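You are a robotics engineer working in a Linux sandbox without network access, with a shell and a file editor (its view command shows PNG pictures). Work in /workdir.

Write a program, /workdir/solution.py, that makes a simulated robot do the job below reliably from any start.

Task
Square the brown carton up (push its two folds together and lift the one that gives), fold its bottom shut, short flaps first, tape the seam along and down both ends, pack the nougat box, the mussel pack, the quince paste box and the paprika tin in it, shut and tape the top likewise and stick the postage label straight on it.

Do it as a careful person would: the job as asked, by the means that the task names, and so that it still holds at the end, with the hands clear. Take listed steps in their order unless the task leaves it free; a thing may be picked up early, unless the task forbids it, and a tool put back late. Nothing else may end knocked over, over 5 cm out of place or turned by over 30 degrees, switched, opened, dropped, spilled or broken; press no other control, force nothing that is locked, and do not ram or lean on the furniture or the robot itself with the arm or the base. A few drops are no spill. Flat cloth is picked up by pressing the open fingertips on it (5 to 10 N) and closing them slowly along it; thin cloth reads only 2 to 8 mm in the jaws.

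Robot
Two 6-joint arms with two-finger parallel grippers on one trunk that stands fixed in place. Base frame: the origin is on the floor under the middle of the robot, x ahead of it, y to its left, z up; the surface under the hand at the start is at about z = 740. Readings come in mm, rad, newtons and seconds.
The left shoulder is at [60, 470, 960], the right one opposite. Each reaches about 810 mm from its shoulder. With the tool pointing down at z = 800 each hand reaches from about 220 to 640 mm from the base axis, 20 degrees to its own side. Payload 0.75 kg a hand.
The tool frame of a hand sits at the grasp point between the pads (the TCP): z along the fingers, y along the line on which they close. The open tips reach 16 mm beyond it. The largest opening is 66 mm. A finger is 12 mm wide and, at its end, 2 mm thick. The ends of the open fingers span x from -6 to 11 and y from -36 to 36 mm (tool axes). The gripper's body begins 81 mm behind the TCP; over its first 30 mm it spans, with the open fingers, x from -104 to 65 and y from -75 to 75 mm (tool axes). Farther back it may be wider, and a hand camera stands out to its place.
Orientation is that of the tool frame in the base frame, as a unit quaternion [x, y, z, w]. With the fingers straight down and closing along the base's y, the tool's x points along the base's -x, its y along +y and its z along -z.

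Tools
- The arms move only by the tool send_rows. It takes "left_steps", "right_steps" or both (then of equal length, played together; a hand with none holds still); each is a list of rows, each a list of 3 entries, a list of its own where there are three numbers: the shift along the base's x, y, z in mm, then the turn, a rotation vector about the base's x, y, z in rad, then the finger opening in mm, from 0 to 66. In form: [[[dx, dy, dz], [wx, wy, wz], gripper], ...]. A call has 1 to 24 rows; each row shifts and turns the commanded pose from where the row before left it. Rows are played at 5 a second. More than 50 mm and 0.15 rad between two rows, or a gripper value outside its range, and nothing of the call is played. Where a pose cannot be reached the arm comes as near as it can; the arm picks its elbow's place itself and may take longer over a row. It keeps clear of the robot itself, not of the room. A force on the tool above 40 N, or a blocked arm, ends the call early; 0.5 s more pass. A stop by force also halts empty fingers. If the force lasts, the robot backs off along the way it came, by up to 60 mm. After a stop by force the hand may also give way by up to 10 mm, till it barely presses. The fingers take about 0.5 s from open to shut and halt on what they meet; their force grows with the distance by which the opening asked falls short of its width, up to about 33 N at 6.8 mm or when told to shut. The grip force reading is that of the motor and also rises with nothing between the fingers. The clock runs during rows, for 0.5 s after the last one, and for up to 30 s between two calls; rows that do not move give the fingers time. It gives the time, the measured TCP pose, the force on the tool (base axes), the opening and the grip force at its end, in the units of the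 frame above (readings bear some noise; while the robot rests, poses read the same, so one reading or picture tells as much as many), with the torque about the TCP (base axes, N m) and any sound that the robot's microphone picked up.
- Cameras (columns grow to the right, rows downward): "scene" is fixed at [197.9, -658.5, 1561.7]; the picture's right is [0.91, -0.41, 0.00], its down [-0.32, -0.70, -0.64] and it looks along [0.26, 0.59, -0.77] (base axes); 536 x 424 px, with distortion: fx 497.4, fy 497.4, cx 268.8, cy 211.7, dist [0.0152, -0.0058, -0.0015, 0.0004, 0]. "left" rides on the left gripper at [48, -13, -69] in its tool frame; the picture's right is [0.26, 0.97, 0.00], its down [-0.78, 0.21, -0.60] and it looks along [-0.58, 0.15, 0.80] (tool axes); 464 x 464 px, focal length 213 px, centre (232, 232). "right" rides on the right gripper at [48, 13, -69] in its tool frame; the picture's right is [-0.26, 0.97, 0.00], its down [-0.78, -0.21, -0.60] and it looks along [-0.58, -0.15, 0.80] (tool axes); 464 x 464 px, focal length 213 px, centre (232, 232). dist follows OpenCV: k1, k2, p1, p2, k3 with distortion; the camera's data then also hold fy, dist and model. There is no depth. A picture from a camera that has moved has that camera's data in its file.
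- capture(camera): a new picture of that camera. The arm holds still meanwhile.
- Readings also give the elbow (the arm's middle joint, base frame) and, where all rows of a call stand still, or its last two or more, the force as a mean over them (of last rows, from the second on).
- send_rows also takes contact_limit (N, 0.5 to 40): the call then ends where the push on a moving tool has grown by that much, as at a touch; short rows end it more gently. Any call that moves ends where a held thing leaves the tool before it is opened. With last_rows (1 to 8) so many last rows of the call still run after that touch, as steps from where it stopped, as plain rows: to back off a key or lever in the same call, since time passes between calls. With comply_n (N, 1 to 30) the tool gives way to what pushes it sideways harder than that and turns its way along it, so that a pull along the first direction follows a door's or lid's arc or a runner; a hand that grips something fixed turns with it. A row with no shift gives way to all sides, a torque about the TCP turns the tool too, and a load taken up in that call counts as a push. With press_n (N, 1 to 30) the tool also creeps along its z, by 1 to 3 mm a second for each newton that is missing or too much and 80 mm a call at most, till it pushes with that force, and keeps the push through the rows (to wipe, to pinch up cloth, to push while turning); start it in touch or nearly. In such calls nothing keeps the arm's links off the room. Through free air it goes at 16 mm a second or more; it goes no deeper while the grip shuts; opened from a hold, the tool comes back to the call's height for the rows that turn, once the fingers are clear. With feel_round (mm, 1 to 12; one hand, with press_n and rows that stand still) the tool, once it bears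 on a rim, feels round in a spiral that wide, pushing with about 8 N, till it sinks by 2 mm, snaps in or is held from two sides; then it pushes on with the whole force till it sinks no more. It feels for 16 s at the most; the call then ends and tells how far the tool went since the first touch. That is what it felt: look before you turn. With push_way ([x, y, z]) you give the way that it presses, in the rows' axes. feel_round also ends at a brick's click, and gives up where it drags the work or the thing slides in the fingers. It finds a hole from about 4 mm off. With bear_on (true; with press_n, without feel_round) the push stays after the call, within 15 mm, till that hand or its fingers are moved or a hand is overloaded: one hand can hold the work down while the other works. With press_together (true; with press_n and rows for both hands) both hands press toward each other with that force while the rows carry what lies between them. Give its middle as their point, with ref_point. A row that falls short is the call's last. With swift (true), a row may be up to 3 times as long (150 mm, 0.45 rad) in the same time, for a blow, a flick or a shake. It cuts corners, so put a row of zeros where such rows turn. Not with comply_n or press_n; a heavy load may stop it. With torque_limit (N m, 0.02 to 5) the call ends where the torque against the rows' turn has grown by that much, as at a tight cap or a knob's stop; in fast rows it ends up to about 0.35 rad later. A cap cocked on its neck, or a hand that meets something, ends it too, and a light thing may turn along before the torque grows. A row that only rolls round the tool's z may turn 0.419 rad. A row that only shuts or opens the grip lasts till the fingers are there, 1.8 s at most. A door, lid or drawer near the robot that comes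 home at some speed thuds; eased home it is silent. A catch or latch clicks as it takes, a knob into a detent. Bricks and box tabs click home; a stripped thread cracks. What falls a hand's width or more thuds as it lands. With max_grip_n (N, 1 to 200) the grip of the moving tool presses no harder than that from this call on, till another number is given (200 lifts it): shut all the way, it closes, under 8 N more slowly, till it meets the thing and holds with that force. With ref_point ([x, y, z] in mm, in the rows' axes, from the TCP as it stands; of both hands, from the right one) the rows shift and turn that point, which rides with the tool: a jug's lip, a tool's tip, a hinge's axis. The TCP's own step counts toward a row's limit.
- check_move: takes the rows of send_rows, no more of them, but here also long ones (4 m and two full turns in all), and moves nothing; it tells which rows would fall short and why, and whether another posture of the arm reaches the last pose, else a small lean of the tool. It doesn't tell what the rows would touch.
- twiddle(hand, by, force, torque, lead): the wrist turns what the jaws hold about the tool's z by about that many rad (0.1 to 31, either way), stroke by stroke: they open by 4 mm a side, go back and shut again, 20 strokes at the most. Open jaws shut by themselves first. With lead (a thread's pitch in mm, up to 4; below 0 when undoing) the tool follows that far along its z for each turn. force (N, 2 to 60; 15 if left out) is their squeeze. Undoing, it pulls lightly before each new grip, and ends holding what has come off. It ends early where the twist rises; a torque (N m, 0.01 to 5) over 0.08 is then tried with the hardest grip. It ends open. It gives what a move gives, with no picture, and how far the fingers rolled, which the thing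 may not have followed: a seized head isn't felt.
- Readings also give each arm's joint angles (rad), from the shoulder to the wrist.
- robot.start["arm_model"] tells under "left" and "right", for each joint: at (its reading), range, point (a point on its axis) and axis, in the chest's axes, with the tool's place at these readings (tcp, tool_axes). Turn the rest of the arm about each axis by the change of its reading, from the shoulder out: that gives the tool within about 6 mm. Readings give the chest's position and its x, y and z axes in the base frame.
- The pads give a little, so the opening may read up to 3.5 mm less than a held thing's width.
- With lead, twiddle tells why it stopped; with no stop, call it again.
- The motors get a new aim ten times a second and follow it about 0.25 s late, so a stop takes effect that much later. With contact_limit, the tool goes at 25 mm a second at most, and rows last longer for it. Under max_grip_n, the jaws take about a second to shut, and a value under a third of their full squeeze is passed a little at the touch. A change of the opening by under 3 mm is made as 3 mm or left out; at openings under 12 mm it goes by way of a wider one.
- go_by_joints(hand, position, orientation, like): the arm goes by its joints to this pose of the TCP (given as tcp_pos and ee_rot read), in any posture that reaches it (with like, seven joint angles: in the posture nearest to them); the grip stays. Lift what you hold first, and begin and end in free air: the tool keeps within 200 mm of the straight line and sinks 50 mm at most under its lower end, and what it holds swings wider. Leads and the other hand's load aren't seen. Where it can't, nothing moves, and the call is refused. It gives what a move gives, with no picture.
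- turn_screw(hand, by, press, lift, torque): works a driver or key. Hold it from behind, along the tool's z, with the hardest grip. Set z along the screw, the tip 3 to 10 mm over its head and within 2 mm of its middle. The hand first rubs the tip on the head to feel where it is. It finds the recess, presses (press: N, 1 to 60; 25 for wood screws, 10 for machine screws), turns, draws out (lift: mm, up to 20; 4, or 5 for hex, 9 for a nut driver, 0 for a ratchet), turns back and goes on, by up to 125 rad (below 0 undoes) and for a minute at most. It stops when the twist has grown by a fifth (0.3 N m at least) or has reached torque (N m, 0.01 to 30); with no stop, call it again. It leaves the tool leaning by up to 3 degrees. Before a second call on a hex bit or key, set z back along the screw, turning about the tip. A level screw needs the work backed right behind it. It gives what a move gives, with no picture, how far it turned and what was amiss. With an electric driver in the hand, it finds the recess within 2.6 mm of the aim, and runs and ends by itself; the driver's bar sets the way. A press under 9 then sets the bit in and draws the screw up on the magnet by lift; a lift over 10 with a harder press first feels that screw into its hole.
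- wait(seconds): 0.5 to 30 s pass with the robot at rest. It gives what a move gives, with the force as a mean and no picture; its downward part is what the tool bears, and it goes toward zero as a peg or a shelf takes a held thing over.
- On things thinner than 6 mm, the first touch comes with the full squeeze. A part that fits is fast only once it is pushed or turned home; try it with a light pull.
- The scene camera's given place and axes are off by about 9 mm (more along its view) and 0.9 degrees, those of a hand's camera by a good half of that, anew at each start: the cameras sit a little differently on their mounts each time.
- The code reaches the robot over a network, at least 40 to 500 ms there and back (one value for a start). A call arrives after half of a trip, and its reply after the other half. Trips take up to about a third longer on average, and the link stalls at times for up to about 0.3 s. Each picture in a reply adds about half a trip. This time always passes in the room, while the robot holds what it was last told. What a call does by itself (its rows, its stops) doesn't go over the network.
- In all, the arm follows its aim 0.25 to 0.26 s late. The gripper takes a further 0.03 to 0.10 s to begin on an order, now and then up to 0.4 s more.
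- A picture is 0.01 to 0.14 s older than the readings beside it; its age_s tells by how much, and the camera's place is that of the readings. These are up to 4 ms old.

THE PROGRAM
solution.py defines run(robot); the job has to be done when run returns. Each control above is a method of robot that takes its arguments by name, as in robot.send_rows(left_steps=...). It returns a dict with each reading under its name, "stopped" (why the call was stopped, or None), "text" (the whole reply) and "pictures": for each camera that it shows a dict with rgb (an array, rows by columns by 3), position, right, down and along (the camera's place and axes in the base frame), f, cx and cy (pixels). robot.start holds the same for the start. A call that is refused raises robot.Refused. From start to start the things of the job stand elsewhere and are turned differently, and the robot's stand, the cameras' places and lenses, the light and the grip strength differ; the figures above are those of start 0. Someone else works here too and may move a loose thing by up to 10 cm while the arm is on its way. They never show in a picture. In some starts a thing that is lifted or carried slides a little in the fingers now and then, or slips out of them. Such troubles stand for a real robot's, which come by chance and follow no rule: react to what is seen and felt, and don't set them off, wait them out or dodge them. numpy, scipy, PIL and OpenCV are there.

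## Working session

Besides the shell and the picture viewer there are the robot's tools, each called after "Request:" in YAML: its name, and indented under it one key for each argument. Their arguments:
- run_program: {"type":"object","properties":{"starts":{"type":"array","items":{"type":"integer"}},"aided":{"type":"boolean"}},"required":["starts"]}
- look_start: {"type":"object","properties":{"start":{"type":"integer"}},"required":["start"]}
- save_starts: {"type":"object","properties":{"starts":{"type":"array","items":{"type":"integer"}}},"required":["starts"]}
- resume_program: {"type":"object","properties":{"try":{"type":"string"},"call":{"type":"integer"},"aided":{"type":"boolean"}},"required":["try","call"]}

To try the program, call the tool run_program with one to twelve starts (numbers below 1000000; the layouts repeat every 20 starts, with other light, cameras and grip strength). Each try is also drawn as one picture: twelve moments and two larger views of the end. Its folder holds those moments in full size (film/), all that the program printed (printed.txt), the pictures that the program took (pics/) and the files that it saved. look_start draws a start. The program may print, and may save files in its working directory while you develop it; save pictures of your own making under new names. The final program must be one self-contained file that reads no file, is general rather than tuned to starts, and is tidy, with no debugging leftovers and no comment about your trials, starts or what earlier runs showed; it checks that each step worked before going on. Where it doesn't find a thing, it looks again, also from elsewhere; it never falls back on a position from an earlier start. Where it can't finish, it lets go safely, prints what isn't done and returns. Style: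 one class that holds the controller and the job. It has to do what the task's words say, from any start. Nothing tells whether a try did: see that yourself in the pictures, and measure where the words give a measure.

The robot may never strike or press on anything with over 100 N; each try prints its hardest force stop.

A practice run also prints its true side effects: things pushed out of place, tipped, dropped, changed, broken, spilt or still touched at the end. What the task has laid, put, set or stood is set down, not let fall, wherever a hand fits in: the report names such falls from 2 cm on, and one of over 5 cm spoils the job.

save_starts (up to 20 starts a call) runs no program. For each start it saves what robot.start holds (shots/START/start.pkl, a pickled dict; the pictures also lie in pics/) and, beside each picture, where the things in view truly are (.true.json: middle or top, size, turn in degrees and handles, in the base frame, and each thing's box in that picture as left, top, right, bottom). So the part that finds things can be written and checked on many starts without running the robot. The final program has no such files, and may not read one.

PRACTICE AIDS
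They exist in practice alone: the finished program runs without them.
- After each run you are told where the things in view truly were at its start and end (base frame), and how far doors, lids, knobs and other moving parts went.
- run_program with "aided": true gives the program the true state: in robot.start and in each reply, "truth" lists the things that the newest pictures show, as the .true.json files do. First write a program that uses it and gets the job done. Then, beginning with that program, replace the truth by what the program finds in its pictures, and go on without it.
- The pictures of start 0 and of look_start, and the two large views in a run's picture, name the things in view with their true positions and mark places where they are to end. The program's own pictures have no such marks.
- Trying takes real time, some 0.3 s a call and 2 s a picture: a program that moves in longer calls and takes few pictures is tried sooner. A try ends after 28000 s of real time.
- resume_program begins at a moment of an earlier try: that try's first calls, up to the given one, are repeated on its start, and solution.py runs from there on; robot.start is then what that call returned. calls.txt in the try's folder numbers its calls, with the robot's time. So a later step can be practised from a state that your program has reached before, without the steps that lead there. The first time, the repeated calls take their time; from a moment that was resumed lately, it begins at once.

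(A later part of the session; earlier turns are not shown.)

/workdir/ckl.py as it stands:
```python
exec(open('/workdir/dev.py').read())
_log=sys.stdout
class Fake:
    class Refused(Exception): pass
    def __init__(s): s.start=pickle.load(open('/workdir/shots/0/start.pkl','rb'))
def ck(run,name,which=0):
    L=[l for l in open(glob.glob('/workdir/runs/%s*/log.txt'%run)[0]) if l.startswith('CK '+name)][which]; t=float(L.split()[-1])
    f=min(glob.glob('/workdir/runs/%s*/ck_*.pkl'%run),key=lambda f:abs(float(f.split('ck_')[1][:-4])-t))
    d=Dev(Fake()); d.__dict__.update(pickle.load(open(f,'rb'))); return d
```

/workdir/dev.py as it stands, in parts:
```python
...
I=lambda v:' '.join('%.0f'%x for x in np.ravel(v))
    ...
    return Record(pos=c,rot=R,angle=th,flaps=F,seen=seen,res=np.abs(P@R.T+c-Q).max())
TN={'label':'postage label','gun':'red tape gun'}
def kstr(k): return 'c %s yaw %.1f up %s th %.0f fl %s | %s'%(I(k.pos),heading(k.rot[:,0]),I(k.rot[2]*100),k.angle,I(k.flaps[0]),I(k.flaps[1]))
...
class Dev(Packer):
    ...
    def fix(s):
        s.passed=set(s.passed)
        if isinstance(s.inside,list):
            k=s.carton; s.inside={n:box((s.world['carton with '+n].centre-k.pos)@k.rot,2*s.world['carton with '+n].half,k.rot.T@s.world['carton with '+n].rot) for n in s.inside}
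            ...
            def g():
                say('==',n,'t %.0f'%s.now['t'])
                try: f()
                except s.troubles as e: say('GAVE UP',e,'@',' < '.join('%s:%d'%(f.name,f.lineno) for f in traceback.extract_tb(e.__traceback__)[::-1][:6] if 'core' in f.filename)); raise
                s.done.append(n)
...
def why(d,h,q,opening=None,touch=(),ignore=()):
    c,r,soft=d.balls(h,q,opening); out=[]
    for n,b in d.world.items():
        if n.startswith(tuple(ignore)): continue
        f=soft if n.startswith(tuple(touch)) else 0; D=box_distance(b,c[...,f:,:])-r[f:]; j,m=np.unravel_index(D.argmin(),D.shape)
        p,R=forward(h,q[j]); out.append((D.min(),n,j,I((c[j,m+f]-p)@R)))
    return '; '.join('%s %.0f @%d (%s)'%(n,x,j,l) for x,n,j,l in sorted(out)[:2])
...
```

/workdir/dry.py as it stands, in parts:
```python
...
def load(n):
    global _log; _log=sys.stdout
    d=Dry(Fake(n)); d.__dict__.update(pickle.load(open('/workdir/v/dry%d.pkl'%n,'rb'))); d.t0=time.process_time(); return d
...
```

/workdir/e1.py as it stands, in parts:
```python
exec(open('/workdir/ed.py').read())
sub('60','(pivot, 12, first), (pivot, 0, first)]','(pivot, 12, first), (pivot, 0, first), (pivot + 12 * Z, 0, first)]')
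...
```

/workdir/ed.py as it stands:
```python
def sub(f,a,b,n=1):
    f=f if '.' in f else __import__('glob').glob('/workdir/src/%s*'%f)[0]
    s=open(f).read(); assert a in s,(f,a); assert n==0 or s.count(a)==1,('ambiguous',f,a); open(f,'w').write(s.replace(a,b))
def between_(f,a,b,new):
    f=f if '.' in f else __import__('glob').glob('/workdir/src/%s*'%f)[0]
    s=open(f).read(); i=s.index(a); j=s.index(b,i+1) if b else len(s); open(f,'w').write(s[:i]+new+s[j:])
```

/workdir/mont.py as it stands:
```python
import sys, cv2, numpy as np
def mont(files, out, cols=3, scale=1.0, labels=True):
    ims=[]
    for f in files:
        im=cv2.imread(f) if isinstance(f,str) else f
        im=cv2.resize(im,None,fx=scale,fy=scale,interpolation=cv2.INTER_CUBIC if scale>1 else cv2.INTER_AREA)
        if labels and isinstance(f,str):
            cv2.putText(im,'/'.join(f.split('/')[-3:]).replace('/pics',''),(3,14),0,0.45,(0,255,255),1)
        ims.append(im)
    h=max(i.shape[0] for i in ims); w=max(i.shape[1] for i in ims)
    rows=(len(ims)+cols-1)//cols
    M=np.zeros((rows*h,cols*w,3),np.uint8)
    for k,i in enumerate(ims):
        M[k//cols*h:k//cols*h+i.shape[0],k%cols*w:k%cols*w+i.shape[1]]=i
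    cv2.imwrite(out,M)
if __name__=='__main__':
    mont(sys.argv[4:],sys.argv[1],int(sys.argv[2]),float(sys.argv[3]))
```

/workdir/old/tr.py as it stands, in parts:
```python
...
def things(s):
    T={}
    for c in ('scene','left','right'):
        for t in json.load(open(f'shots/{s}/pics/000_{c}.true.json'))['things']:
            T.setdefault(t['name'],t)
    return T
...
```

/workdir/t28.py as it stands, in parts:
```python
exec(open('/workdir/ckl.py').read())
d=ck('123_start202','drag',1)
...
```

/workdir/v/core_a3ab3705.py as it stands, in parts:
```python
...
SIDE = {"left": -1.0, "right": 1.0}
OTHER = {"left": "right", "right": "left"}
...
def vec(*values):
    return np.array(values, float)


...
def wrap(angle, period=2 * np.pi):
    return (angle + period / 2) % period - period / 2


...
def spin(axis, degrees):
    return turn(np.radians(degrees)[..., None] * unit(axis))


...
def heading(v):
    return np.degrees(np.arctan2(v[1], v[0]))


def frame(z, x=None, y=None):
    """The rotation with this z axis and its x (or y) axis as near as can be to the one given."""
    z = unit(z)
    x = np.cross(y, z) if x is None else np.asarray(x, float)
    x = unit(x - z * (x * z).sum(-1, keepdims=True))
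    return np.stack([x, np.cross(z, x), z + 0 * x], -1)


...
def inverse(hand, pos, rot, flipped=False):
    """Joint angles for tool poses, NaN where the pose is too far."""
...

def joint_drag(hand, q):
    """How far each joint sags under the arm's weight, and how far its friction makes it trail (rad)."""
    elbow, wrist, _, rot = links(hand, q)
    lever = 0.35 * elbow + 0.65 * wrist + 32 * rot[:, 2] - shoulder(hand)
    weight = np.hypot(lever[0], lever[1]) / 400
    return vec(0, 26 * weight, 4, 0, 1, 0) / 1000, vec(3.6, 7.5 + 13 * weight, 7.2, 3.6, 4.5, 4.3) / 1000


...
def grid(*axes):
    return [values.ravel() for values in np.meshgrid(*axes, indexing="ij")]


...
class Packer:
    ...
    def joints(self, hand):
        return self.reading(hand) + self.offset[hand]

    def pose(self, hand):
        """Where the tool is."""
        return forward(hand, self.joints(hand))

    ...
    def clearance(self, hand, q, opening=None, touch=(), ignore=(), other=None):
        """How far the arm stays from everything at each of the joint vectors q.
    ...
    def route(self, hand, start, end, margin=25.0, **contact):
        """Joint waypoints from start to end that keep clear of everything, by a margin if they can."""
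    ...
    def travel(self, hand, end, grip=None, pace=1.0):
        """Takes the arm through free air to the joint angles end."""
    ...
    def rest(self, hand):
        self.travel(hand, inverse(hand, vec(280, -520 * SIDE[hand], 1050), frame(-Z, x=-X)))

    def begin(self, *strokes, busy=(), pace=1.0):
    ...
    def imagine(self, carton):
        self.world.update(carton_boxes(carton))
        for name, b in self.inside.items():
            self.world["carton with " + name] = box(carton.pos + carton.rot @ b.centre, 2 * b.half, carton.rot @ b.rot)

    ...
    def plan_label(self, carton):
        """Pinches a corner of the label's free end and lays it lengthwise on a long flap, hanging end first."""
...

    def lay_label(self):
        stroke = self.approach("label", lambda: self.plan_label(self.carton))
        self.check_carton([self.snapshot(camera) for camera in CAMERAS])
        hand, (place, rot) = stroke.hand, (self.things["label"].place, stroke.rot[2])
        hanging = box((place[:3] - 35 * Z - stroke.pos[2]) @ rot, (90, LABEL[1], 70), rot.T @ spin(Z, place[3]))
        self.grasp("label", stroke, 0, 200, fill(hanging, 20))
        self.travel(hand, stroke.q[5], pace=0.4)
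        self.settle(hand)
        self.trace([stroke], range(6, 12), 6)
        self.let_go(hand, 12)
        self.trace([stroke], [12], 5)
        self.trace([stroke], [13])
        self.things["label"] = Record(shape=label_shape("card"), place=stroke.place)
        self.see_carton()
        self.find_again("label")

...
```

View /workdir/v/m.png

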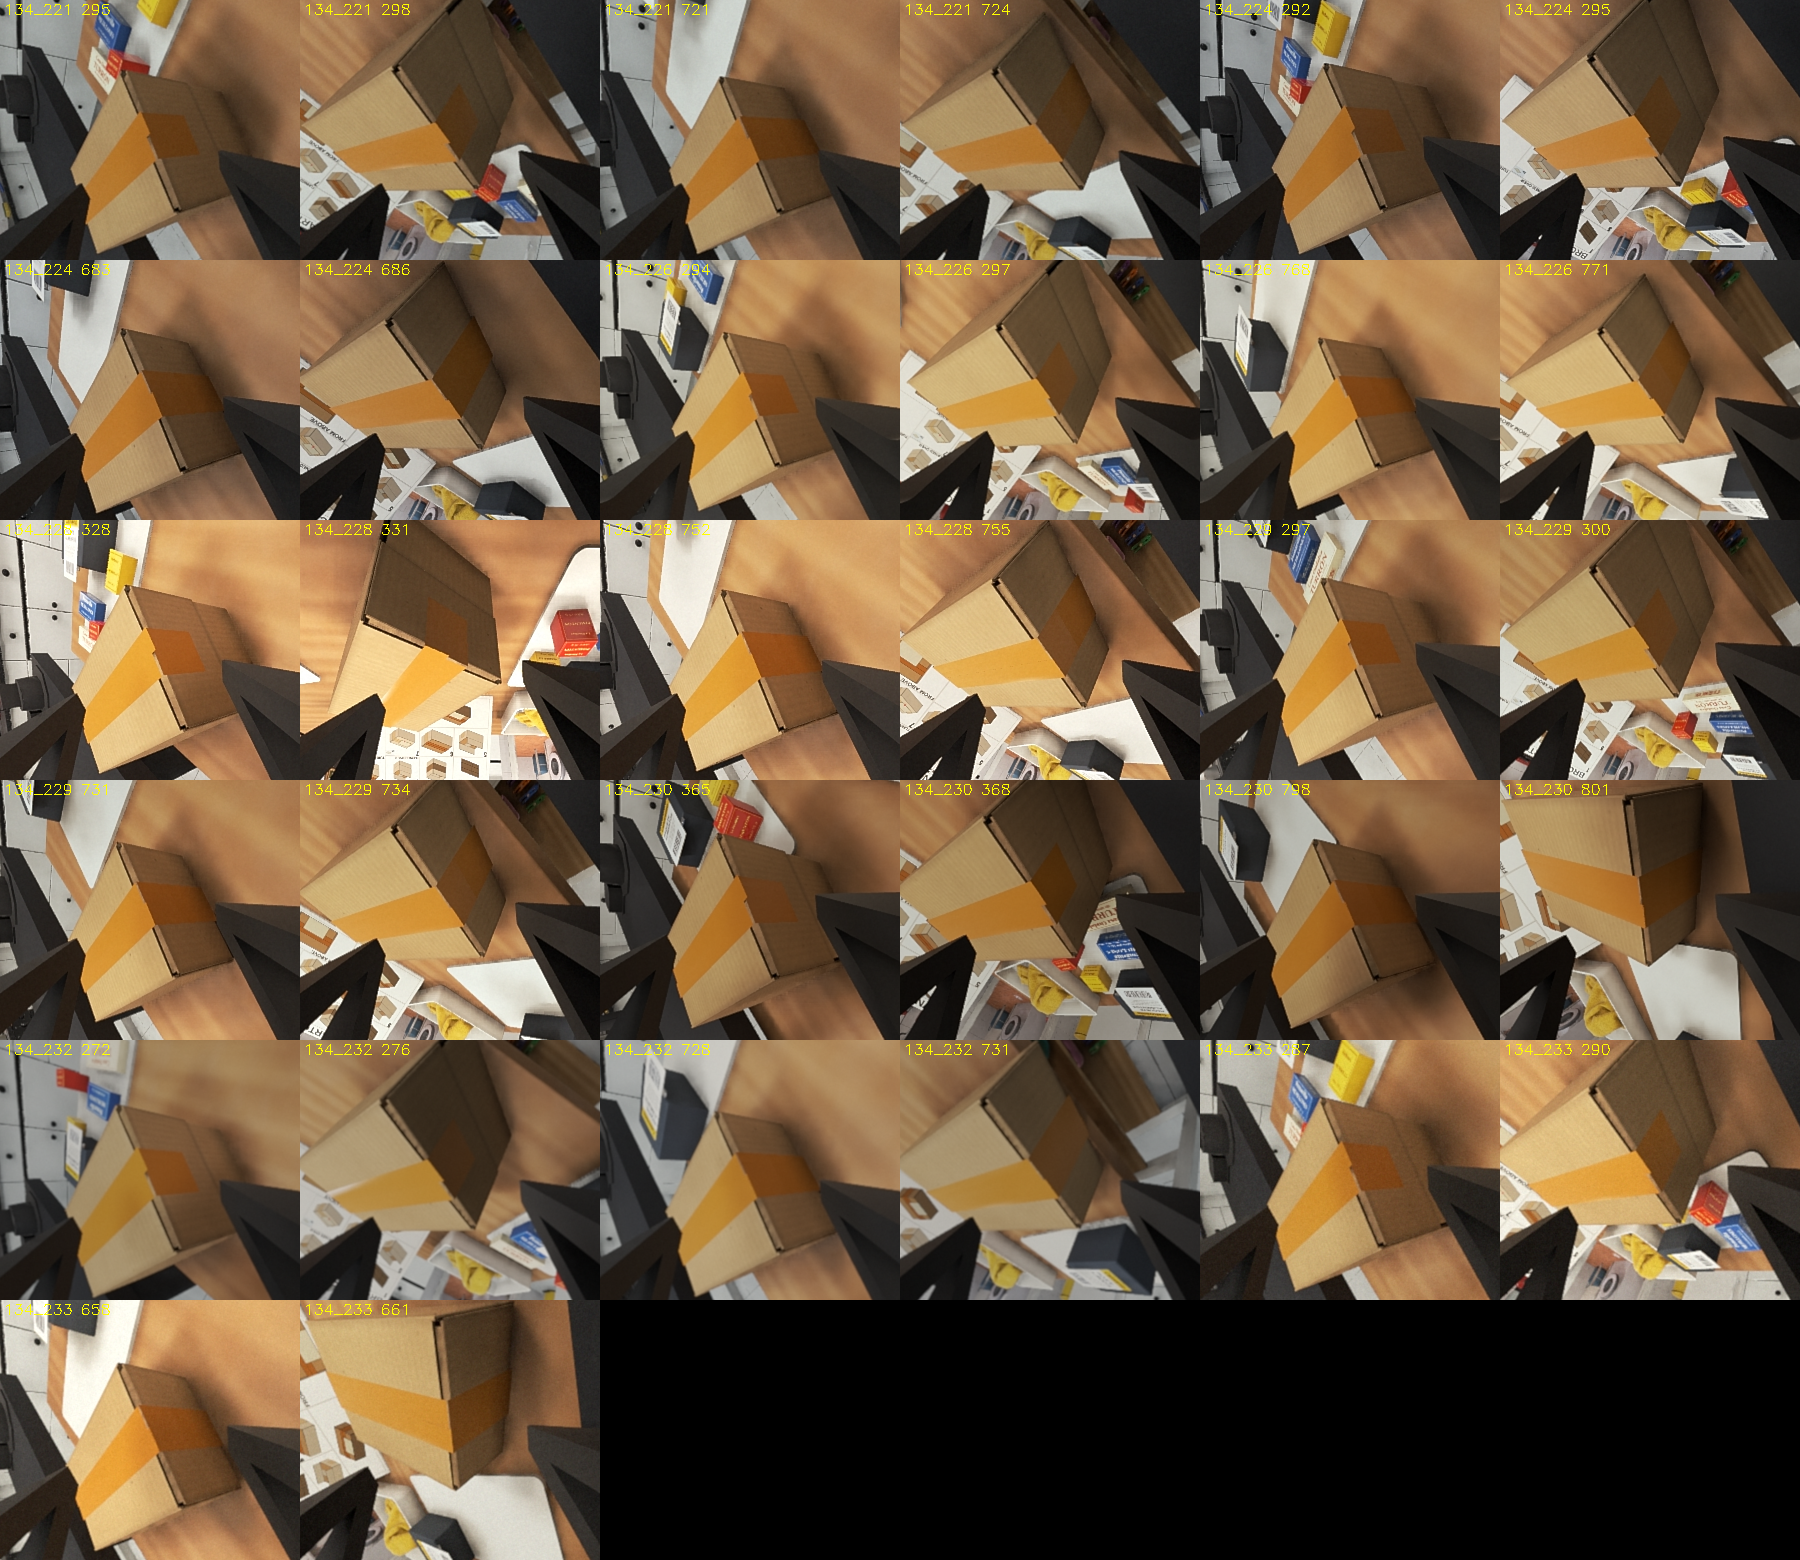

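```bash
cd /workdir && ls runs/134_start229/film/ && python3 mont.py v/m.png 4 0.7 $(for r in runs/134_*; do ls $r/film/11_*scene* 2>/dev/null || ls $r/film/11_* | head -1; done)
```

```text
00_0s.png
01_83s.png
02_266s.png
03_414s.png
04_658s.png
05_781s.png
06_1072s.png
07_1232s.png
08_1312s.png
09_1409s.png
10_1535s.png
11_1620s.png
```

View /workdir/v/m.png

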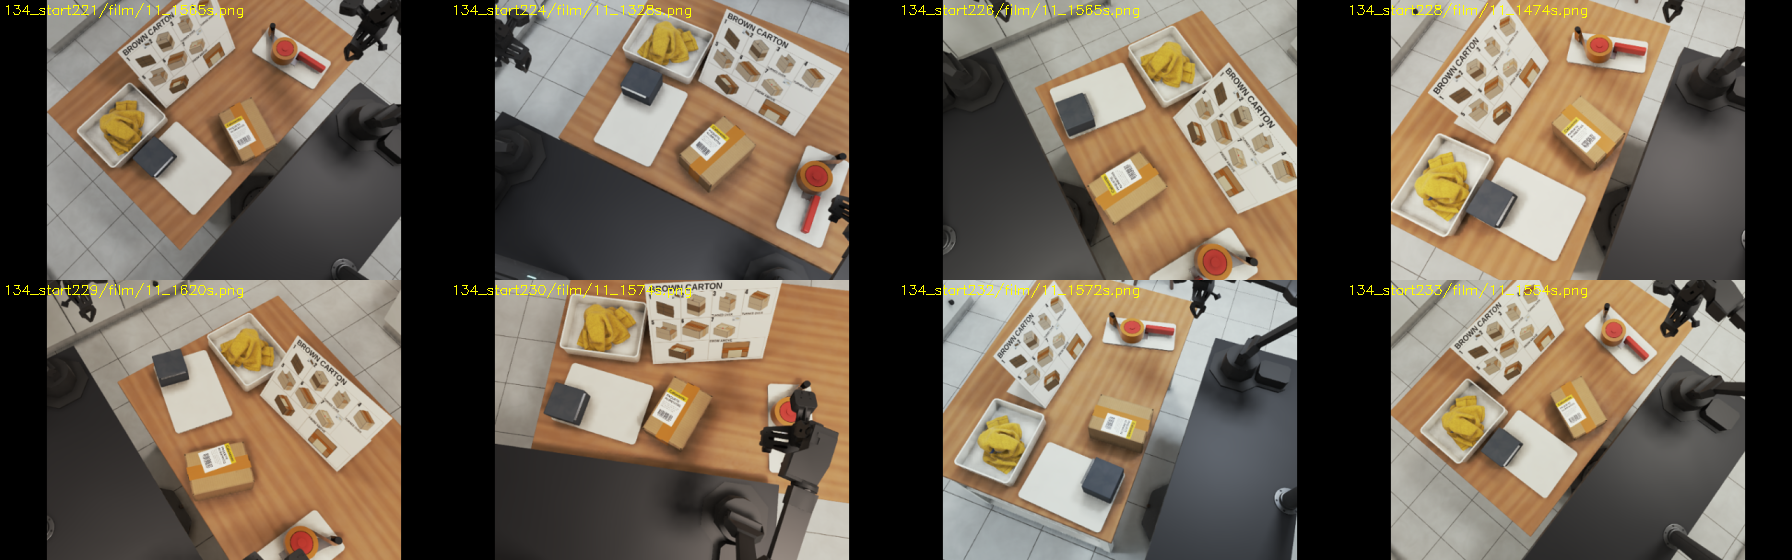

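```bash
cd /workdir && export OMP_NUM_THREADS=1 OPENBLAS_NUM_THREADS=1 && cat > t29.py <<'EOF'
exec(open('/workdir/ckl.py').read())
import re
G=grid(np.outer([-1, 1], np.arange(25, 76, 10)), [0, 180], [0, 180],[-32, -16, 0, 16, 32], [0, 7, 14])
for f in sorted(glob.glob('/workdir/runs/1*/log.txt')):
    L=open(f).read()
    if 'CK dab' not in L: continue
    run=f.split('/')[-2]
    try:
        d=ck(run,'lay_label',-1); d.fix(); d.talk=False; e=ck(run,'dab',-1)
        d.imagine(d.carton)
        s=d.plan_label(d.carton)
    except Exception as x: print(run,'ERR',x); continue
    t=e.truth['postage label']; k=e.k
    spot=[l for l in L[L.index('CK lay_label'):].split('\n') if 'spot label' in l][0]
    err=wrap(t['yaw']+90-heading(k.rot[:,0]),180)
    cerr=wrap(heading(d.carton.rot[:,0])-heading((d.T[0]@d.k.rot)[:,0]),180)
    lab=(d.T[0]@vec(*t['centre'])+d.T[1]-s.place[:3])@spin(Z,s.place[3])
    print(run,s.hand,'az %d roll %d yaw %d al %d st %d'%tuple(g[s.index] for g in G),'label yaw %.0f'%d.things['label'].place[3],'ERR %.1f'%err,'carton est err %.1f'%cerr,'lab est',spot.split('err')[-1],'off',I(lab),'q0',I(np.degrees(s.q[2])),'|',I(np.degrees(s.q[11])))
EOF
python3 t29.py
```

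```text
101_start123 left az -65 roll 180 yaw 0 al 0 st 0 label yaw 361 ERR 2.0 carton est err 0.3 lab est  -0 0 0 0.2 tilt 0 off 1 4 0 q0 14 39 106 108 47 -52 | 47 46 83 100 37 -33
101_start126 left az 65 roll 180 yaw 180 al 0 st 0 label yaw 175 ERR -1.9 carton est err -0.6 lab est  -1 -1 0 0.1 tilt 0 off -4 -5 0 q0 9 45 91 58 85 -49 | 39 55 64 74 65 -22
101_start127 left az 75 roll 180 yaw 180 al 0 st 7 label yaw 280 ERR -1.6 carton est err 0.4 lab est  2 -1 0 0.4 tilt 0 off -0 -5 -1 q0 60 37 111 -106 50 -125 | 44 53 65 70 50 -11
101_start129 left az -65 roll 180 yaw 0 al 0 st 0 label yaw 77 ERR -0.1 carton est err 0.1 lab est  1 0 0 -0.5 tilt 0 off 0 2 0 q0 55 29 130 -103 58 -113 | 51 42 92 109 36 -41
104_start151 left az 75 roll 180 yaw 180 al 16 st 7 label yaw 180 ERR -0.9 carton est err 0.8 lab est  0 -2 0 0.3 tilt 0 off -0 -6 -1 q0 22 55 69 72 71 -30 | 39 61 48 63 65 -7
104_start152 left az 75 roll 180 yaw 180 al 0 st 0 label yaw 178 ERR -0.8 carton est err 1.8 lab est  -0 -3 0 0.3 tilt 0 off -1 -3 0 q0 15 48 85 70 75 -40 | 38 60 55 74 61 -16
104_start158 left az 75 roll 180 yaw 180 al 0 st 7 label yaw 272 ERR -4.9 carton est err -0.7 lab est  -1 0 -0 0.8 tilt 0 off -4 -6 -1 q0 63 36 111 -110 48 -124 | 48 53 64 71 41 -5
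104_start159 left az 75 roll 180 yaw 180 al 32 st 7 label yaw 271 ERR -2.5 carton est err 0.7 lab est  1 0 0 -0.3 tilt 0 off -0 -6 -1 q0 59 42 98 -110 42 -132 | 49 61 48 64 56 -2
114_start165 left az 75 roll 180 yaw 180 al 0 st 7 label yaw 262 ERR -2.5 carton est err 0.5 lab est  -0 1 0 0.8 tilt 0 off -2 -2 0 q0 62 36 112 -123 43 -119 | 48 61 47 63 56 -2
114_start167 left az 65 roll 180 yaw 180 al 0 st 7 label yaw 280 ERR -1.1 carton est err 1.1 lab est  1 -0 0 0.7 tilt 0 off -3 -4 -1 q0 56 34 117 -123 45 -117 | 43 54 62 67 57 -12
114_start170 right az -35 roll 0 yaw 0 al 0 st 0 label yaw 82 ERR -3.2 carton est err 0.6 lab est  -1 1 0 0.0 tilt 0 off 16 -67 0 q0 73 41 100 -132 33 -121 | 67 43 91 -57 88 -132
114_start174 left az 65 roll 0 yaw 180 al 0 st 0 label yaw 262 ERR -2.0 carton est err 2.0 lab est  2 -2 0 0.6 tilt 0 off -4 -8 0 q0 26 26 137 -8 -48 -87 | 40 56 61 -106 -64 -20
114_start175 left az -65 roll 180 yaw 0 al 0 st 0 label yaw 359 ERR 0.9 carton est err 0.3 lab est  1 -3 -0 -0.8 tilt 0 off -1 5 0 q0 2 38 107 96 55 -50 | 42 43 89 97 44 -36
114_start176 right az -55 roll 0 yaw 180 al 0 st 0 label yaw 177 ERR -0.2 carton est err 0.5 lab est  -1 3 0 -0.3 tilt 0 off -5 6 -1 q0 31 58 63 68 78 -29 | 0 36 105 58 83 -54
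114_start179 left az 75 roll 180 yaw 180 al 32 st 0 label yaw 271 ERR -0.5 carton est err 0.8 lab est  -0 0 0 0.1 tilt 0 off -3 -5 -1 q0 59 42 97 -110 42 -132 | 50 57 62 80 50 -17
133_start202 left az -25 roll 0 yaw 0 al 0 st 0 label yaw 81 ERR -0.7 carton est err 0.1 lab est  -1 0 0 0.1 tilt 0 off -19 16 0 q0 68 37 107 -49 87 61 | 72 33 92 -105 26 29
```

```bash
cd /workdir && ls runs/134_start229 && tail -100 runs/134_start229/calls.txt | head -40 | cut -c1-220; ls runs/134_start229/pics/*.png | sort -t/ -k4 -n | tail -22 | tr '\n' ' '
```

```text
calls.txt
film
film.png
pics
printed.txt
solution.py
692 1443.5 s capture
693 1447.3 s send_rows
694 1447.6 s capture
695 1453.5 s send_rows
696 1455.6 s send_rows
697 1456.0 s capture
698 1465.7 s send_rows
699 1469.7 s send_rows
700 1470.0 s capture
701 1471.7 s send_rows
702 1472.1 s capture
703 1472.7 s capture
704 1473.2 s capture
705 1475.3 s send_rows
706 1477.3 s send_rows
707 1479.0 s send_rows
708 1481.7 s send_rows
709 1487.6 s send_rows
710 1493.2 s send_rows
711 1498.8 s send_rows
712 1504.5 s send_rows
713 1506.3 s send_rows
714 1507.5 s send_rows
715 1508.8 s send_rows
716 1510.1 s send_rows
717 1515.5 s send_rows
718 1518.2 s send_rows
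719 1520.6 s send_rows
720 1522.0 s send_rows
721 1525.7 s send_rows
722 1526.0 s capture
723 1529.4 s send_rows
724 1529.7 s capture
725 1530.2 s capture
726 1532.1 s send_rows
727 1532.4 s capture
728 1533.8 s send_rows
729 1534.1 s capture
730 1534.6 s capture
731 1538.7 s send_rows
runs/134_start229/pics/683_right.png runs/134_start229/pics/726_left.png runs/134_start229/pics/728_right.png runs/134_start229/pics/729_scene.png runs/134_start229/pics/731_right.png runs/134_start229/pics/734_right.png runs/134_start229/pics/737_left.png runs/134_start229/pics/739_left.png runs/134_start229/pics/740_right.png runs/134_start229/pics/741_scene.png runs/134_start229/pics/759_left.png runs/134_start229/pics/761_right.png runs/134_start229/pics/762_scene.png runs/134_start229/pics/764_left.png runs/134_start229/pics/766_right.png runs/134_start229/pics/767_scene.png runs/134_start229/pics/818_left.png runs/134_start229/pics/820_right.png runs/134_start229/pics/821_scene.png runs/134_start229/pics/823_left.png runs/134_start229/pics/825_right.png runs/134_start229/pics/826_scene.png 
```

```bash
cd /workdir && P=runs/134_start229/pics; python3 mont.py v/m.png 3 1.2 $P/737_left.png $P/739_left.png $P/741_scene.png $P/759_left.png $P/761_right.png $P/764_left.png
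```

```text
(no output)
```

View /workdir/v/m.png

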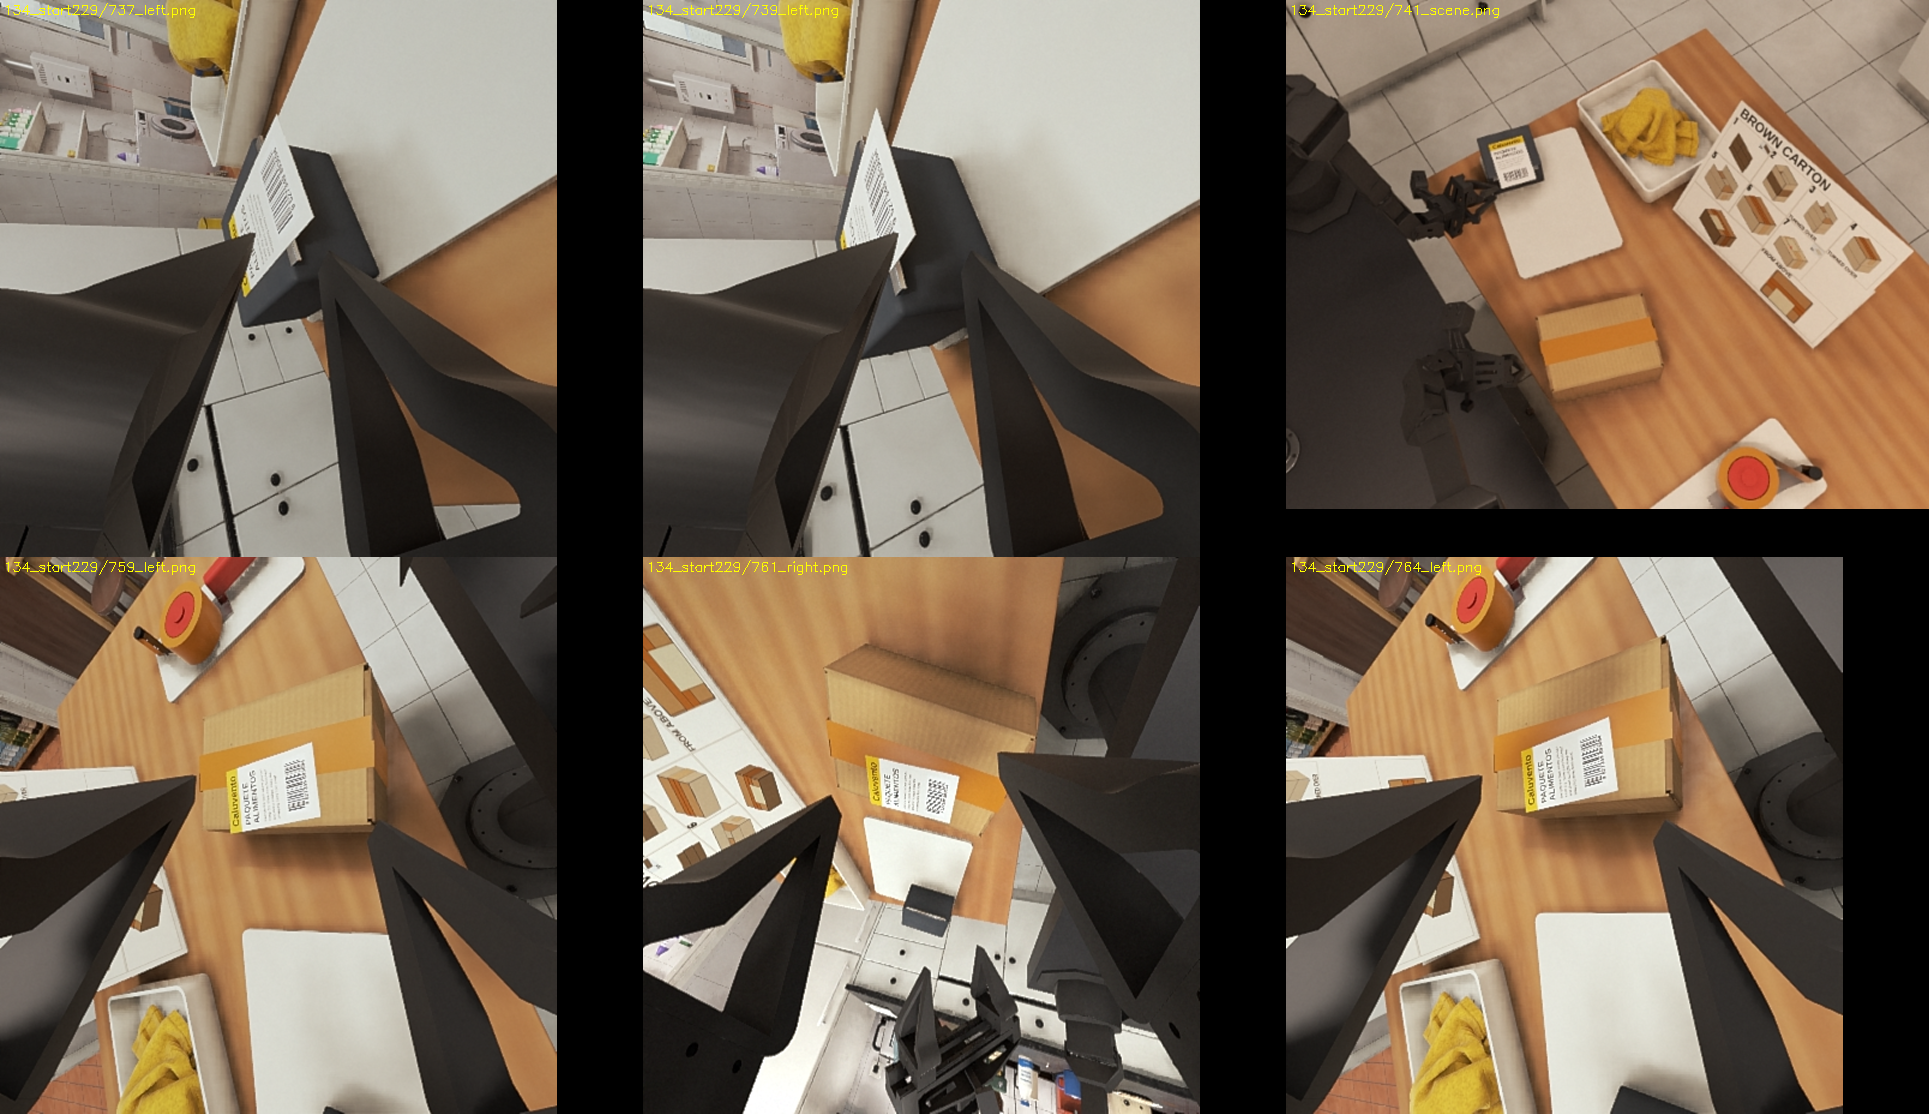

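```bash
cd /workdir && tail -12 v/dry16.txt | cut -c1-220; sed -n '/def route/,/def rest/p' src/20_motion.py
```

```text
== shutting and taping its top t 888
  place 368 -217 -28 strain 6.2 now 392 -383 -7 strain inf (13 s)
CK carry 368 -217 t 888 cpu 108
CK crease 1 t 912 cpu 108
CK crease 3 t 955 cpu 109
CK seal  t 993 cpu 109
== sticking the label on t 1136
  place 388 -265 -22 strain 2.0 now 368 -217 -28 strain 4.9 (7 s)
CK lay_label  t 1136 cpu 116
GAVE UP no clear way for the right arm @ route:1170 < route:1169 < route:1169 < travel:1224 < begin:1242 < approach:1509
Stopped, as no clear way for the right arm. Not done: sticking the label on.
end t 1145 calls 578 cpu 127
    def route(self, hand, start, end, margin=25.0, **contact):
        """Joint waypoints from start to end that keep clear of everything, by a margin if they can."""
        ends = np.array([start, end])
        end_points = forward(hand, ends)[0]
        end_room = np.minimum(self.clearance(hand, ends, **contact), 0.8 * margin) - 3

        def clear(q):
            away = norm(forward(hand, q)[0][:, None] - end_points) + 60 * norm((q[:, None] - ends)[..., 3:])
            return self.clearance(hand, q, **contact) > np.minimum(end_room + margin * away / 125, margin).min(-1)

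        def passable(a, b):
            return clear(np.linspace(a, b, int(np.abs(b - a) @ JOINT_COST / 0.07) + 3)).all()

        if passable(start, end):
            return [end]
        nodes = [start, end]
        for q in ends:
            pos, rot = forward(hand, q)
            ways = [Z, -rot[:, 2], unit(Z - rot[:, 2] + 1e-6), unit(shoulder(hand) + 400 * Z - pos)]
            lifted = pos + np.array([way * far for way in ways for far in (40, 90, 160, 250)])
            nodes += list(inverse(hand, lifted, np.broadcast_to(rot, (len(lifted), 3, 3)), q[4] < 0))
        nodes = np.array([q for q in nodes if not np.isnan(q).any()])
        for spread in (0.15, 0.3, 0.5):
            a, b = (nodes[self.rng.integers(len(nodes), size=90)] for _ in range(2))
            mixed = a + self.rng.random((90, 1)) * (b - a) + self.rng.normal(0, spread, (90, 6))
            mixed[:, 1] -= self.rng.random(90) * 2 * spread
            extra = np.vstack([nodes[2:], mixed])
            read = extra - self.offset[hand]
            extra = extra[((read > LOW + 0.08) & (read < HIGH - 0.08)).all(-1) & (extra[:, 2] > 0.4)]
            nodes = np.vstack([ends, extra[clear(extra)]])
            length = norm((nodes[:, None] - nodes) * JOINT_COST) + 0.15
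            length[0, 1] = length[1, 0] = np.inf
            passed = set()
            for _ in range(150):
                far, before = dijkstra(length + 0.15 * length ** 2, indices=1, return_predecessors=True)
                if np.isinf(far[0]):
                    break
                chain = [0]
                while chain[-1] != 1:
                    chain.append(before[chain[-1]])
                for i, j in zip(chain, chain[1:]):
                    if (i, j) not in passed and not passable(nodes[i], nodes[j]):
                        length[i, j] = length[j, i] = np.inf
                        break
                    passed.add((i, j))
                else:
                    return list(nodes[chain[1:]])
        if margin > 8:
            return self.route(hand, start, end, margin / 2, **contact)
        raise RuntimeError(f"no clear way for the {hand} arm")

    def by_joints(self, hand, q, depth=0):
        """One straight move in joint space, for where rows would meet the wrist's singularity."""
        before = self.aim[hand], self.slip[hand], self.trim[hand]
        command = self.command(hand, q)
        pos, rot = forward(hand, command)
        try:
            reply = self.call("go_by_joints", hand=hand, position=pos.tolist(), like=np.insert(command, 2, 0).tolist(),
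                              orientation=Rotation.from_matrix(rot).as_quat().tolist())
        except self.robot.Refused as refusal:
            self.aim[hand], self.slip[hand], self.trim[hand] = before
            if depth == 3:
                raise RuntimeError(str(refusal)) from refusal
            middle = (self.aim[hand] + self.offset[hand] + q) / 2
            if abs(middle[4]) < 0.15:
                middle[4] = np.copysign(0.15, middle[4])
            self.by_joints(hand, middle, depth + 1)
            self.by_joints(hand, q, depth + 1)
            return
        self.sent[hand] = pos, rot
        if reply["stopped"]:
            for h in SIDE:
                self.restart(h)
            raise RuntimeError(reply["stopped"])

    def pass_through(self, hand, waypoints, grips, pace):
        last, path = self.aim[hand] + self.offset[hand], []
        for q in waypoints:
            wrist = vec(last[4], q[4]) - self.offset[hand][4]
            if wrist[0] * wrist[1] < 0 or np.abs(wrist).min() < 0.14:
                if path:
                    self.follow({hand: path}, grips)
                self.by_joints(hand, q)
                path = []
            else:
                pos, rot = forward(hand, np.linspace(last, q, 11))
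                rows = max(norm(np.diff(pos, axis=0)).max() * 10 / 45, np.abs(q - last).max() / 0.16,
                           norm(rotvec(rot[1:] @ np.swapaxes(rot[:-1], 1, 2))).max() * 10 / 0.135)
                path += list(np.linspace(last, q, int(rows / pace) + 2)[1:])
            last = q
        self.follow({hand: path + [last]}, grips)
        if np.abs(self.joints(hand) - last).max() > 0.1:
            self.restart(hand)
            raise RuntimeError(f"the {hand} arm did not arrive")

    def travel(self, hand, end, grip=None, pace=1.0):
        """Takes the arm through free air to the joint angles end."""
        grip = self.grip[hand] if grip is None else grip
        if grip != self.grip[hand] and self.clearance(hand, self.joints(hand), OPEN) < 5:
            self.travel(hand, end, None, pace)
            self.set_grip(hand, grip)
            return
        for tries_left in (2, 1, 0):
            waypoints = self.route(hand, self.aim[hand] + self.offset[hand], end, opening=max(grip, self.grip[hand]))
            try:
                self.pass_through(hand, waypoints, {hand: grip}, pace)
                return
            except RuntimeError as stop:
                if not tries_left or "left the tool" in str(stop):
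                    raise

    def rest(self, hand):
```

```bash
cd /workdir && cat src/70_pack.py
```

```text
    # ------------------------------------------------------------------ packing

    def plan_spread(self, carton):
        """Each hand bends a long flap outward, so that a hand fits in."""
        strokes = []
        for hand, index in long_sides(carton).items():
            inward, start = SIDE[hand] * lid(carton)[2], np.clip(carton.flaps[TOP, index], -30, 25)
            rot, tilt, _, roll = tool_options([15, 22, 30, 38, 46], heading(inward) + np.arange(-75, 76, 15))
            across = np.degrees(np.arctan2(rot[..., 2] @ inward, -rot[:, 2, 2]))
            pos = [on_flap(flap(carton, TOP, index, angle), -1, rot)
                   for angle in np.r_[start + 15, start + 15, np.linspace(start, -95, 7)]]
            pos = [pos[0] + 50 * Z, *pos[1:], pos[-1] + 60 * Z - 15 * inward, pos[-1] + 110 * Z]
            cost = np.where(across < 39, (tilt + across) / 20 + 2 * (roll == 0), np.inf)
            strokes.append(self.choose(hand, np.stack(pos, 1), rot[:, None], cost, 12, 0, opening=0,
                                       ignore=(f"carton flap {TOP}{index}",), beside=strokes and strokes[0]))
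        return strokes

    def spread(self):
        strokes = self.plan_spread(self.carton)
        self.set_about(*strokes)
        self.trace(strokes, [1], 20)
        self.trace(strokes, range(2, 9), 10)
        self.call("wait", seconds=3)
        self.believe(folded(self.carton, TOP, {FRONT: -52, BACK: -52}))
        self.trace(strokes, [9, 10], 15)
        self.see_carton(loose=[TOP])

    def size_of(self, name):
        return 2 * self.things[name].shape.boxes[0].half

    def plan_move(self, hand, name, place, grips, there=None, turning=None, heights=()):
        """Takes a thing at its place by one of some grips, and sets it down there, turned so, from some heights."""
        path = [(there + (turning @ grips.held_pos[..., None])[..., 0] + height, turning @ grips.held_rot) for height in heights]
        if place is not None:
            path = [(placed(grips.pos, place) + z * Z, spin(Z, place[3]) @ grips.rot) for z in (85, 25, 0, 15, 70)] + path
        width = self.size_of(name)[1]
        stroke = self.choose(hand, *stacked(path), grips.cost, 12, -4, leap=[4] * (len(path) > 5),
                             opening=min(width + 10, OPEN), touch=(name, "table", "board", f"carton flap {BOTTOM}"))
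        return changed(stroke, grip=picked(grips, stroke.index), opening=min(width + 22, OPEN))

    def plan_pack(self, carton, name, hand, place=None):
        """Things at the ends go in leaning about their inner lower edge, to keep the hand off the short flaps."""
        (_, ahead, left), size, way = lid(carton), self.size_of(name), np.sign(SLOTS[name][0])
        grips = box_grips(size, [-16, -8, 0, 8, 16], [-16, -8, 0, 8, 16])
        i, lean, yaw = grid(np.arange(len(grips.pos)), [12, 16, 20, 24] if way else [0], [0, 180])
        leaning, half = spin(left, -way * lean), way * size[1] / 2 * ahead
        return self.plan_move(hand, name, place, changed(picked(grips, i), cost=grips.cost[i] + lean / 8),
                              self.slot(carton, name)[:3] - half + leaning @ half,
                              leaning @ spin(Z, heading(left) + yaw),
                              [z * Z - way * inward * ahead for z, inward in ((195, 8), (110, 8), (30, 4), (0, 0))])

    def plan_relay(self, hand, name, spot=None):
        """Takes a thing however it can be reached, to set it down at a spot."""
        size, place = self.size_of(name), self.things[name].place
        grips = box_grips(size, np.arange(-48, 49, 12), vec(-0.2, 0, 0.2) * size[0], np.arange(-20, 21, 10), [-16, 0, 16])
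        if spot is None:
            return self.plan_move(hand, name, place, grips)
        i, yaw = grid(np.arange(len(grips.pos)), [0, 180])
        return self.plan_move(hand, name, place, picked(grips, i), spot[:3], spin(Z, spot[3] + yaw), np.outer([70, 35, 12, -3], Z))

    def slot(self, carton, name):
        """The place for a thing in the carton: its own, or where that is too small for it, on top of what is there."""
        (_, ahead, left), size = lid(carton), self.size_of(name)
        along, aside = SLOTS[name]
        aside = np.sign(aside) * min(abs(aside), (WIDTH - size[0]) / 2 - 4)
        place = vec(*(carton.pos + along * ahead + aside * left)[:2], self.table + 2 * BOARD, heading(left))
        footprint = placed(plane(*np.outer(size[:2], np.linspace(-0.46, 0.46, 7)), 10).reshape(-1, 3), place)
        for b in self.inside.values():
            if box_distance(b, (footprint - carton.pos) @ carton.rot).min() < 0 and not along:
                return vec(*(carton.pos + np.clip(carton.rot @ b.centre @ left, -30, 30) * left)[:2],
                           place[2] + 2 * b.half[2], place[3])
        return place

    def meeting_spots(self):
        """Spots of the table where the left hand could leave a thing for the right one, and how bad each is."""
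        points = plane(np.arange(max(self.table_edge + 45, 240), 560, 15), np.arange(-260, 260, 15), self.table).reshape(-1, 3)
        bad = sum(np.maximum(norm((points - shoulder(hand))[:, :2]) - reach, 0) / 15
                  for hand, reach in (("left", 610), ("right", 560)))
        for height, wanted in ((20, 80), (70, 80), (110, 110), (150, 110)):
            room = [box_distance(b, points + height * Z) for name, b in self.world.items()
                    if not name.startswith(("table", "board"))]
            bad = bad + np.maximum(wanted - np.min(room, 0), 0) / 15
        rim = np.abs(self.on_board(points))
        return points, bad + np.maximum(35 - rim, 0) / 3

    def best_spot(self, name, points, bad, strain):
        """The place of least strain where a thing lies flat and free at one of the less bad points, or None."""
        edges = self.things[name].shape.edges[:, :3]
        i, yaw = grid(np.argsort(bad)[:200], np.arange(0, 180, 15))
        places = np.column_stack([points[i], yaw])
        within = self.on_board(placed(edges, places))
        places[:, 2] += TRAY * (within.min(-1) > 0)
        good = ((within.min(-1) > 0) | (within.max(-1) < -8)) & (self.room_for(placed(edges, places) + 20 * Z) > 17)
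        found = []
        for count, place in enumerate(places[good][np.argsort((bad[i] + 2 * self.rng.random(len(i)))[good])][:200]):
            if count > 25 and found:
                break
            with suppress(RuntimeError):
                found.append((strain(place), count, place))
        return min(found)[2] if found else None

    def meeting_spot(self, hand, name):
        """The place where a hand best leaves a thing for the right one to pack, or None."""
        return self.best_spot(name, *self.meeting_spots(), lambda place: (
            self.plan_pack(self.carton, name, "right", place).strain + self.plan_relay(hand, name, place).strain))

    def parking_spot(self, hand, name, due):
        """A place on the board where a thing is well away from the one that is due, or None."""
        points = self.meeting_spots()[0]
        points = points[self.on_board(points) > 20]
        return self.best_spot(name, points, -norm(points - self.things[due].place[:3]) / 20,
                              lambda place: self.plan_relay(hand, name, place).strain)

    def move_good(self, name, plan, place):
        stroke, size = self.approach(name, plan), self.size_of(name)
        hand, grip = stroke.hand, stroke.grip
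        self.grasp(name, stroke, size[1], 15, fill(box((size[2] / 2 * Z - grip.held_pos) @ grip.held_rot, size, grip.held_rot.T), 12))
        self.travel(hand, stroke.q[5], pace=0.8)
        for j, step in ((6, 20), (7, 12)):
            self.trace([stroke], [j], step)
            self.settle(hand)
        self.trace([stroke], [8], 6)
        self.let_go(hand, min(size[1] + 10, OPEN))
        self.note(name, self.things[name].shape, place)
        self.trace([stroke], [7, 6, 5], 15)
        if self.spot(name, [self.snapshot(hand)]) is None:
            self.find_again(name)

    def easiest(self, plan):
        """The stroke of the hand that can best carry out a plan, or None."""
        strokes = []
        for hand in SIDE:
            with suppress(RuntimeError):
                strokes.append(plan(hand))
        return min(strokes, key=lambda stroke: stroke.strain, default=None)

    def relay(self, name, find_spot):
        """Moves a thing to a spot outside the carton; tells whether there was a way to."""
        taking = self.easiest(lambda hand: self.plan_relay(hand, name))
        spot = find_spot(taking.hand, name) if taking else None
        if spot is not None:
            self.move_good(name, lambda: self.plan_relay(taking.hand, name, spot), spot)
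        return spot is not None

    def pack_next(self):
        """Takes a thing to the carton, or to where the hand that reaches into the carton can take it.

        The things for the carton's ends go in first; one that is not yet due is moved only to make way.
        """
        waiting = [name for name in GOODS if name not in self.inside]
        due = [name for name in waiting if SLOTS[name][0]] or waiting[:1]
        for name in due:
            def plan(hand):
                return self.plan_pack(self.carton, name, hand, self.things[name].place)

            packing = self.easiest(plan)
            if (not packing or (packing.strain > 12 and name not in self.passed)) and self.relay(name, self.meeting_spot):
                self.passed.add(name)
                return
            if packing:
                self.move_good(name, lambda: plan(packing.hand), self.slot(self.carton, name))
                self.see_carton(loose=[TOP], hands=[packing.hand])
                return
        others = set(waiting) - self.parked - {due[0]}
        for name in sorted(others, key=lambda other: norm(self.things[other].place[:2] - self.things[due[0]].place[:2])):
            if self.relay(name, lambda hand, name: self.parking_spot(hand, name, due[0])):
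                self.parked.add(name)
                return
        raise RuntimeError(f"no hand can take the {due[0]}")

    def pack(self):
        def whole_plan(carton):
            strokes = [self.plan_pack(carton, name, "right") for name in list(GOODS)[:2]]
            return strokes + [Record(strain=2 * self.meeting_spots()[1].min())]

        for _ in range(3):
            if self.carton.flaps[TOP, [FRONT, BACK]].max() > -30:
                self.bring(self.plan_spread, self.carry, (380, -150, -20))
                self.attempt(self.spread)
        if not self.inside:
            self.bring(whole_plan, self.carry, (380, -280, -10), (35, 70, 15))
        for _ in range(24):
            self.attempt(self.pack_next)
            for name in GOODS:
                if name not in self.inside and self.within(self.things[name].place):
                    b, carton = self.world.pop(name), self.carton
                    self.inside[name] = box((b.centre - carton.pos) @ carton.rot, 2 * b.half, carton.rot.T @ b.rot)
            self.imagine(self.carton)
            if len(self.inside) == len(GOODS):
                return
        raise RuntimeError("not all things are in the carton")
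```

```bash
cd /workdir && export OMP_NUM_THREADS=1 OPENBLAS_NUM_THREADS=1 && cat > t30.py <<'EOF'
exec(open('/workdir/dry.py').read().split("if __name__")[0])
d=load(16)
s=d.plan_label(d.carton); h=s.hand
print(h,I(np.degrees(s.q[0])),I(s.pos[0]),'now',I(np.degrees(d.joints(h))),I(d.pose(h)[0]),'other',I(d.pose(OTHER[h])[0]))
for op in (26,66):
  print(op,d.clearance(h,np.array([d.joints(h),s.q[0]]),op), why(d,h,s.q[:1],op), '|',why(d,h,d.joints(h)[None],op))
for op in (26,66):
  for i in range(3):
    try: print(op,len(d.route(h,d.joints(h),s.q[0],opening=op)))
    except RuntimeError as e: print(op,e)
d.rest(h)
for op in (26,66):
  for i in range(3):
    try: print('rest',op,len(d.route(h,d.joints(h),s.q[0],opening=op)))
    except RuntimeError as e: print(op,e)
EOF
python3 t30.py
```

```text
right 25 55 61 64 85 -27 462 -86 863 now 90 11 115 -41 76 34 188 -157 923 other 308 -95 1015
26 [60.   7.4] carton wall 2 7 @0 (14 -64 -91); carton flap 12 9 @0 (14 -64 -91) | stand 73 @0 (4 14 15); carton wall 1 103 @0 (4 14 15)
66 [57.97  7.4 ] carton wall 2 7 @0 (14 -64 -91); carton flap 12 9 @0 (14 -64 -91) | stand 58 @0 (-4 34 15); carton wall 1 107 @0 (4 34 15)
26 no clear way for the right arm
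26 no clear way for the right arm
26 no clear way for the right arm
66 no clear way for the right arm
66 no clear way for the right arm
66 no clear way for the right arm
rest 26 1
rest 26 1
rest 26 1
rest 66 1
rest 66 1
rest 66 1
```

```bash
cd /workdir && export OMP_NUM_THREADS=1 OPENBLAS_NUM_THREADS=1 && python3 - <<'EOF'
exec(open('/workdir/ed.py').read())
sub('20','''        nodes = [start, end]
''','''        nodes = [start, end, at_rest(hand)]
''')
sub('20','''        self.travel(hand, inverse(hand, vec(280, -520 * SIDE[hand], 1050), frame(-Z, x=-X)))
''','''        self.travel(hand, at_rest(hand))
''')
sub('10','''def joint_drag(hand, q):''','''def at_rest(hand):
    return inverse(hand, vec(280, -520 * SIDE[hand], 1050), frame(-Z, x=-X))


def joint_drag(hand, q):''')
EOF
python3 t30.py; cat > t31.py <<'EOF'
exec(open('/workdir/dry.py').read().split("if __name__")[0])
d=load(16); h='right'
try: print(len(d.route(h,d.joints(h),at_rest(h),opening=66)))
except RuntimeError as e: print(e)
EOF
python3 t31.py
```

```text
right 25 55 61 64 85 -27 462 -86 863 now 90 11 115 -41 76 34 188 -157 923 other 308 -95 1015
26 [60.   7.4] carton wall 2 7 @0 (14 -64 -91); carton flap 12 9 @0 (14 -64 -91) | stand 73 @0 (4 14 15); carton wall 1 103 @0 (4 14 15)
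66 [57.97  7.4 ] carton wall 2 7 @0 (14 -64 -91); carton flap 12 9 @0 (14 -64 -91) | stand 58 @0 (-4 34 15); carton wall 1 107 @0 (4 34 15)
26 no clear way for the right arm
26 no clear way for the right arm
26 3
66 no clear way for the right arm
66 no clear way for the right arm
66 no clear way for the right arm
rest 26 1
rest 26 1
rest 26 1
rest 66 1
rest 66 1
rest 66 1
3
```

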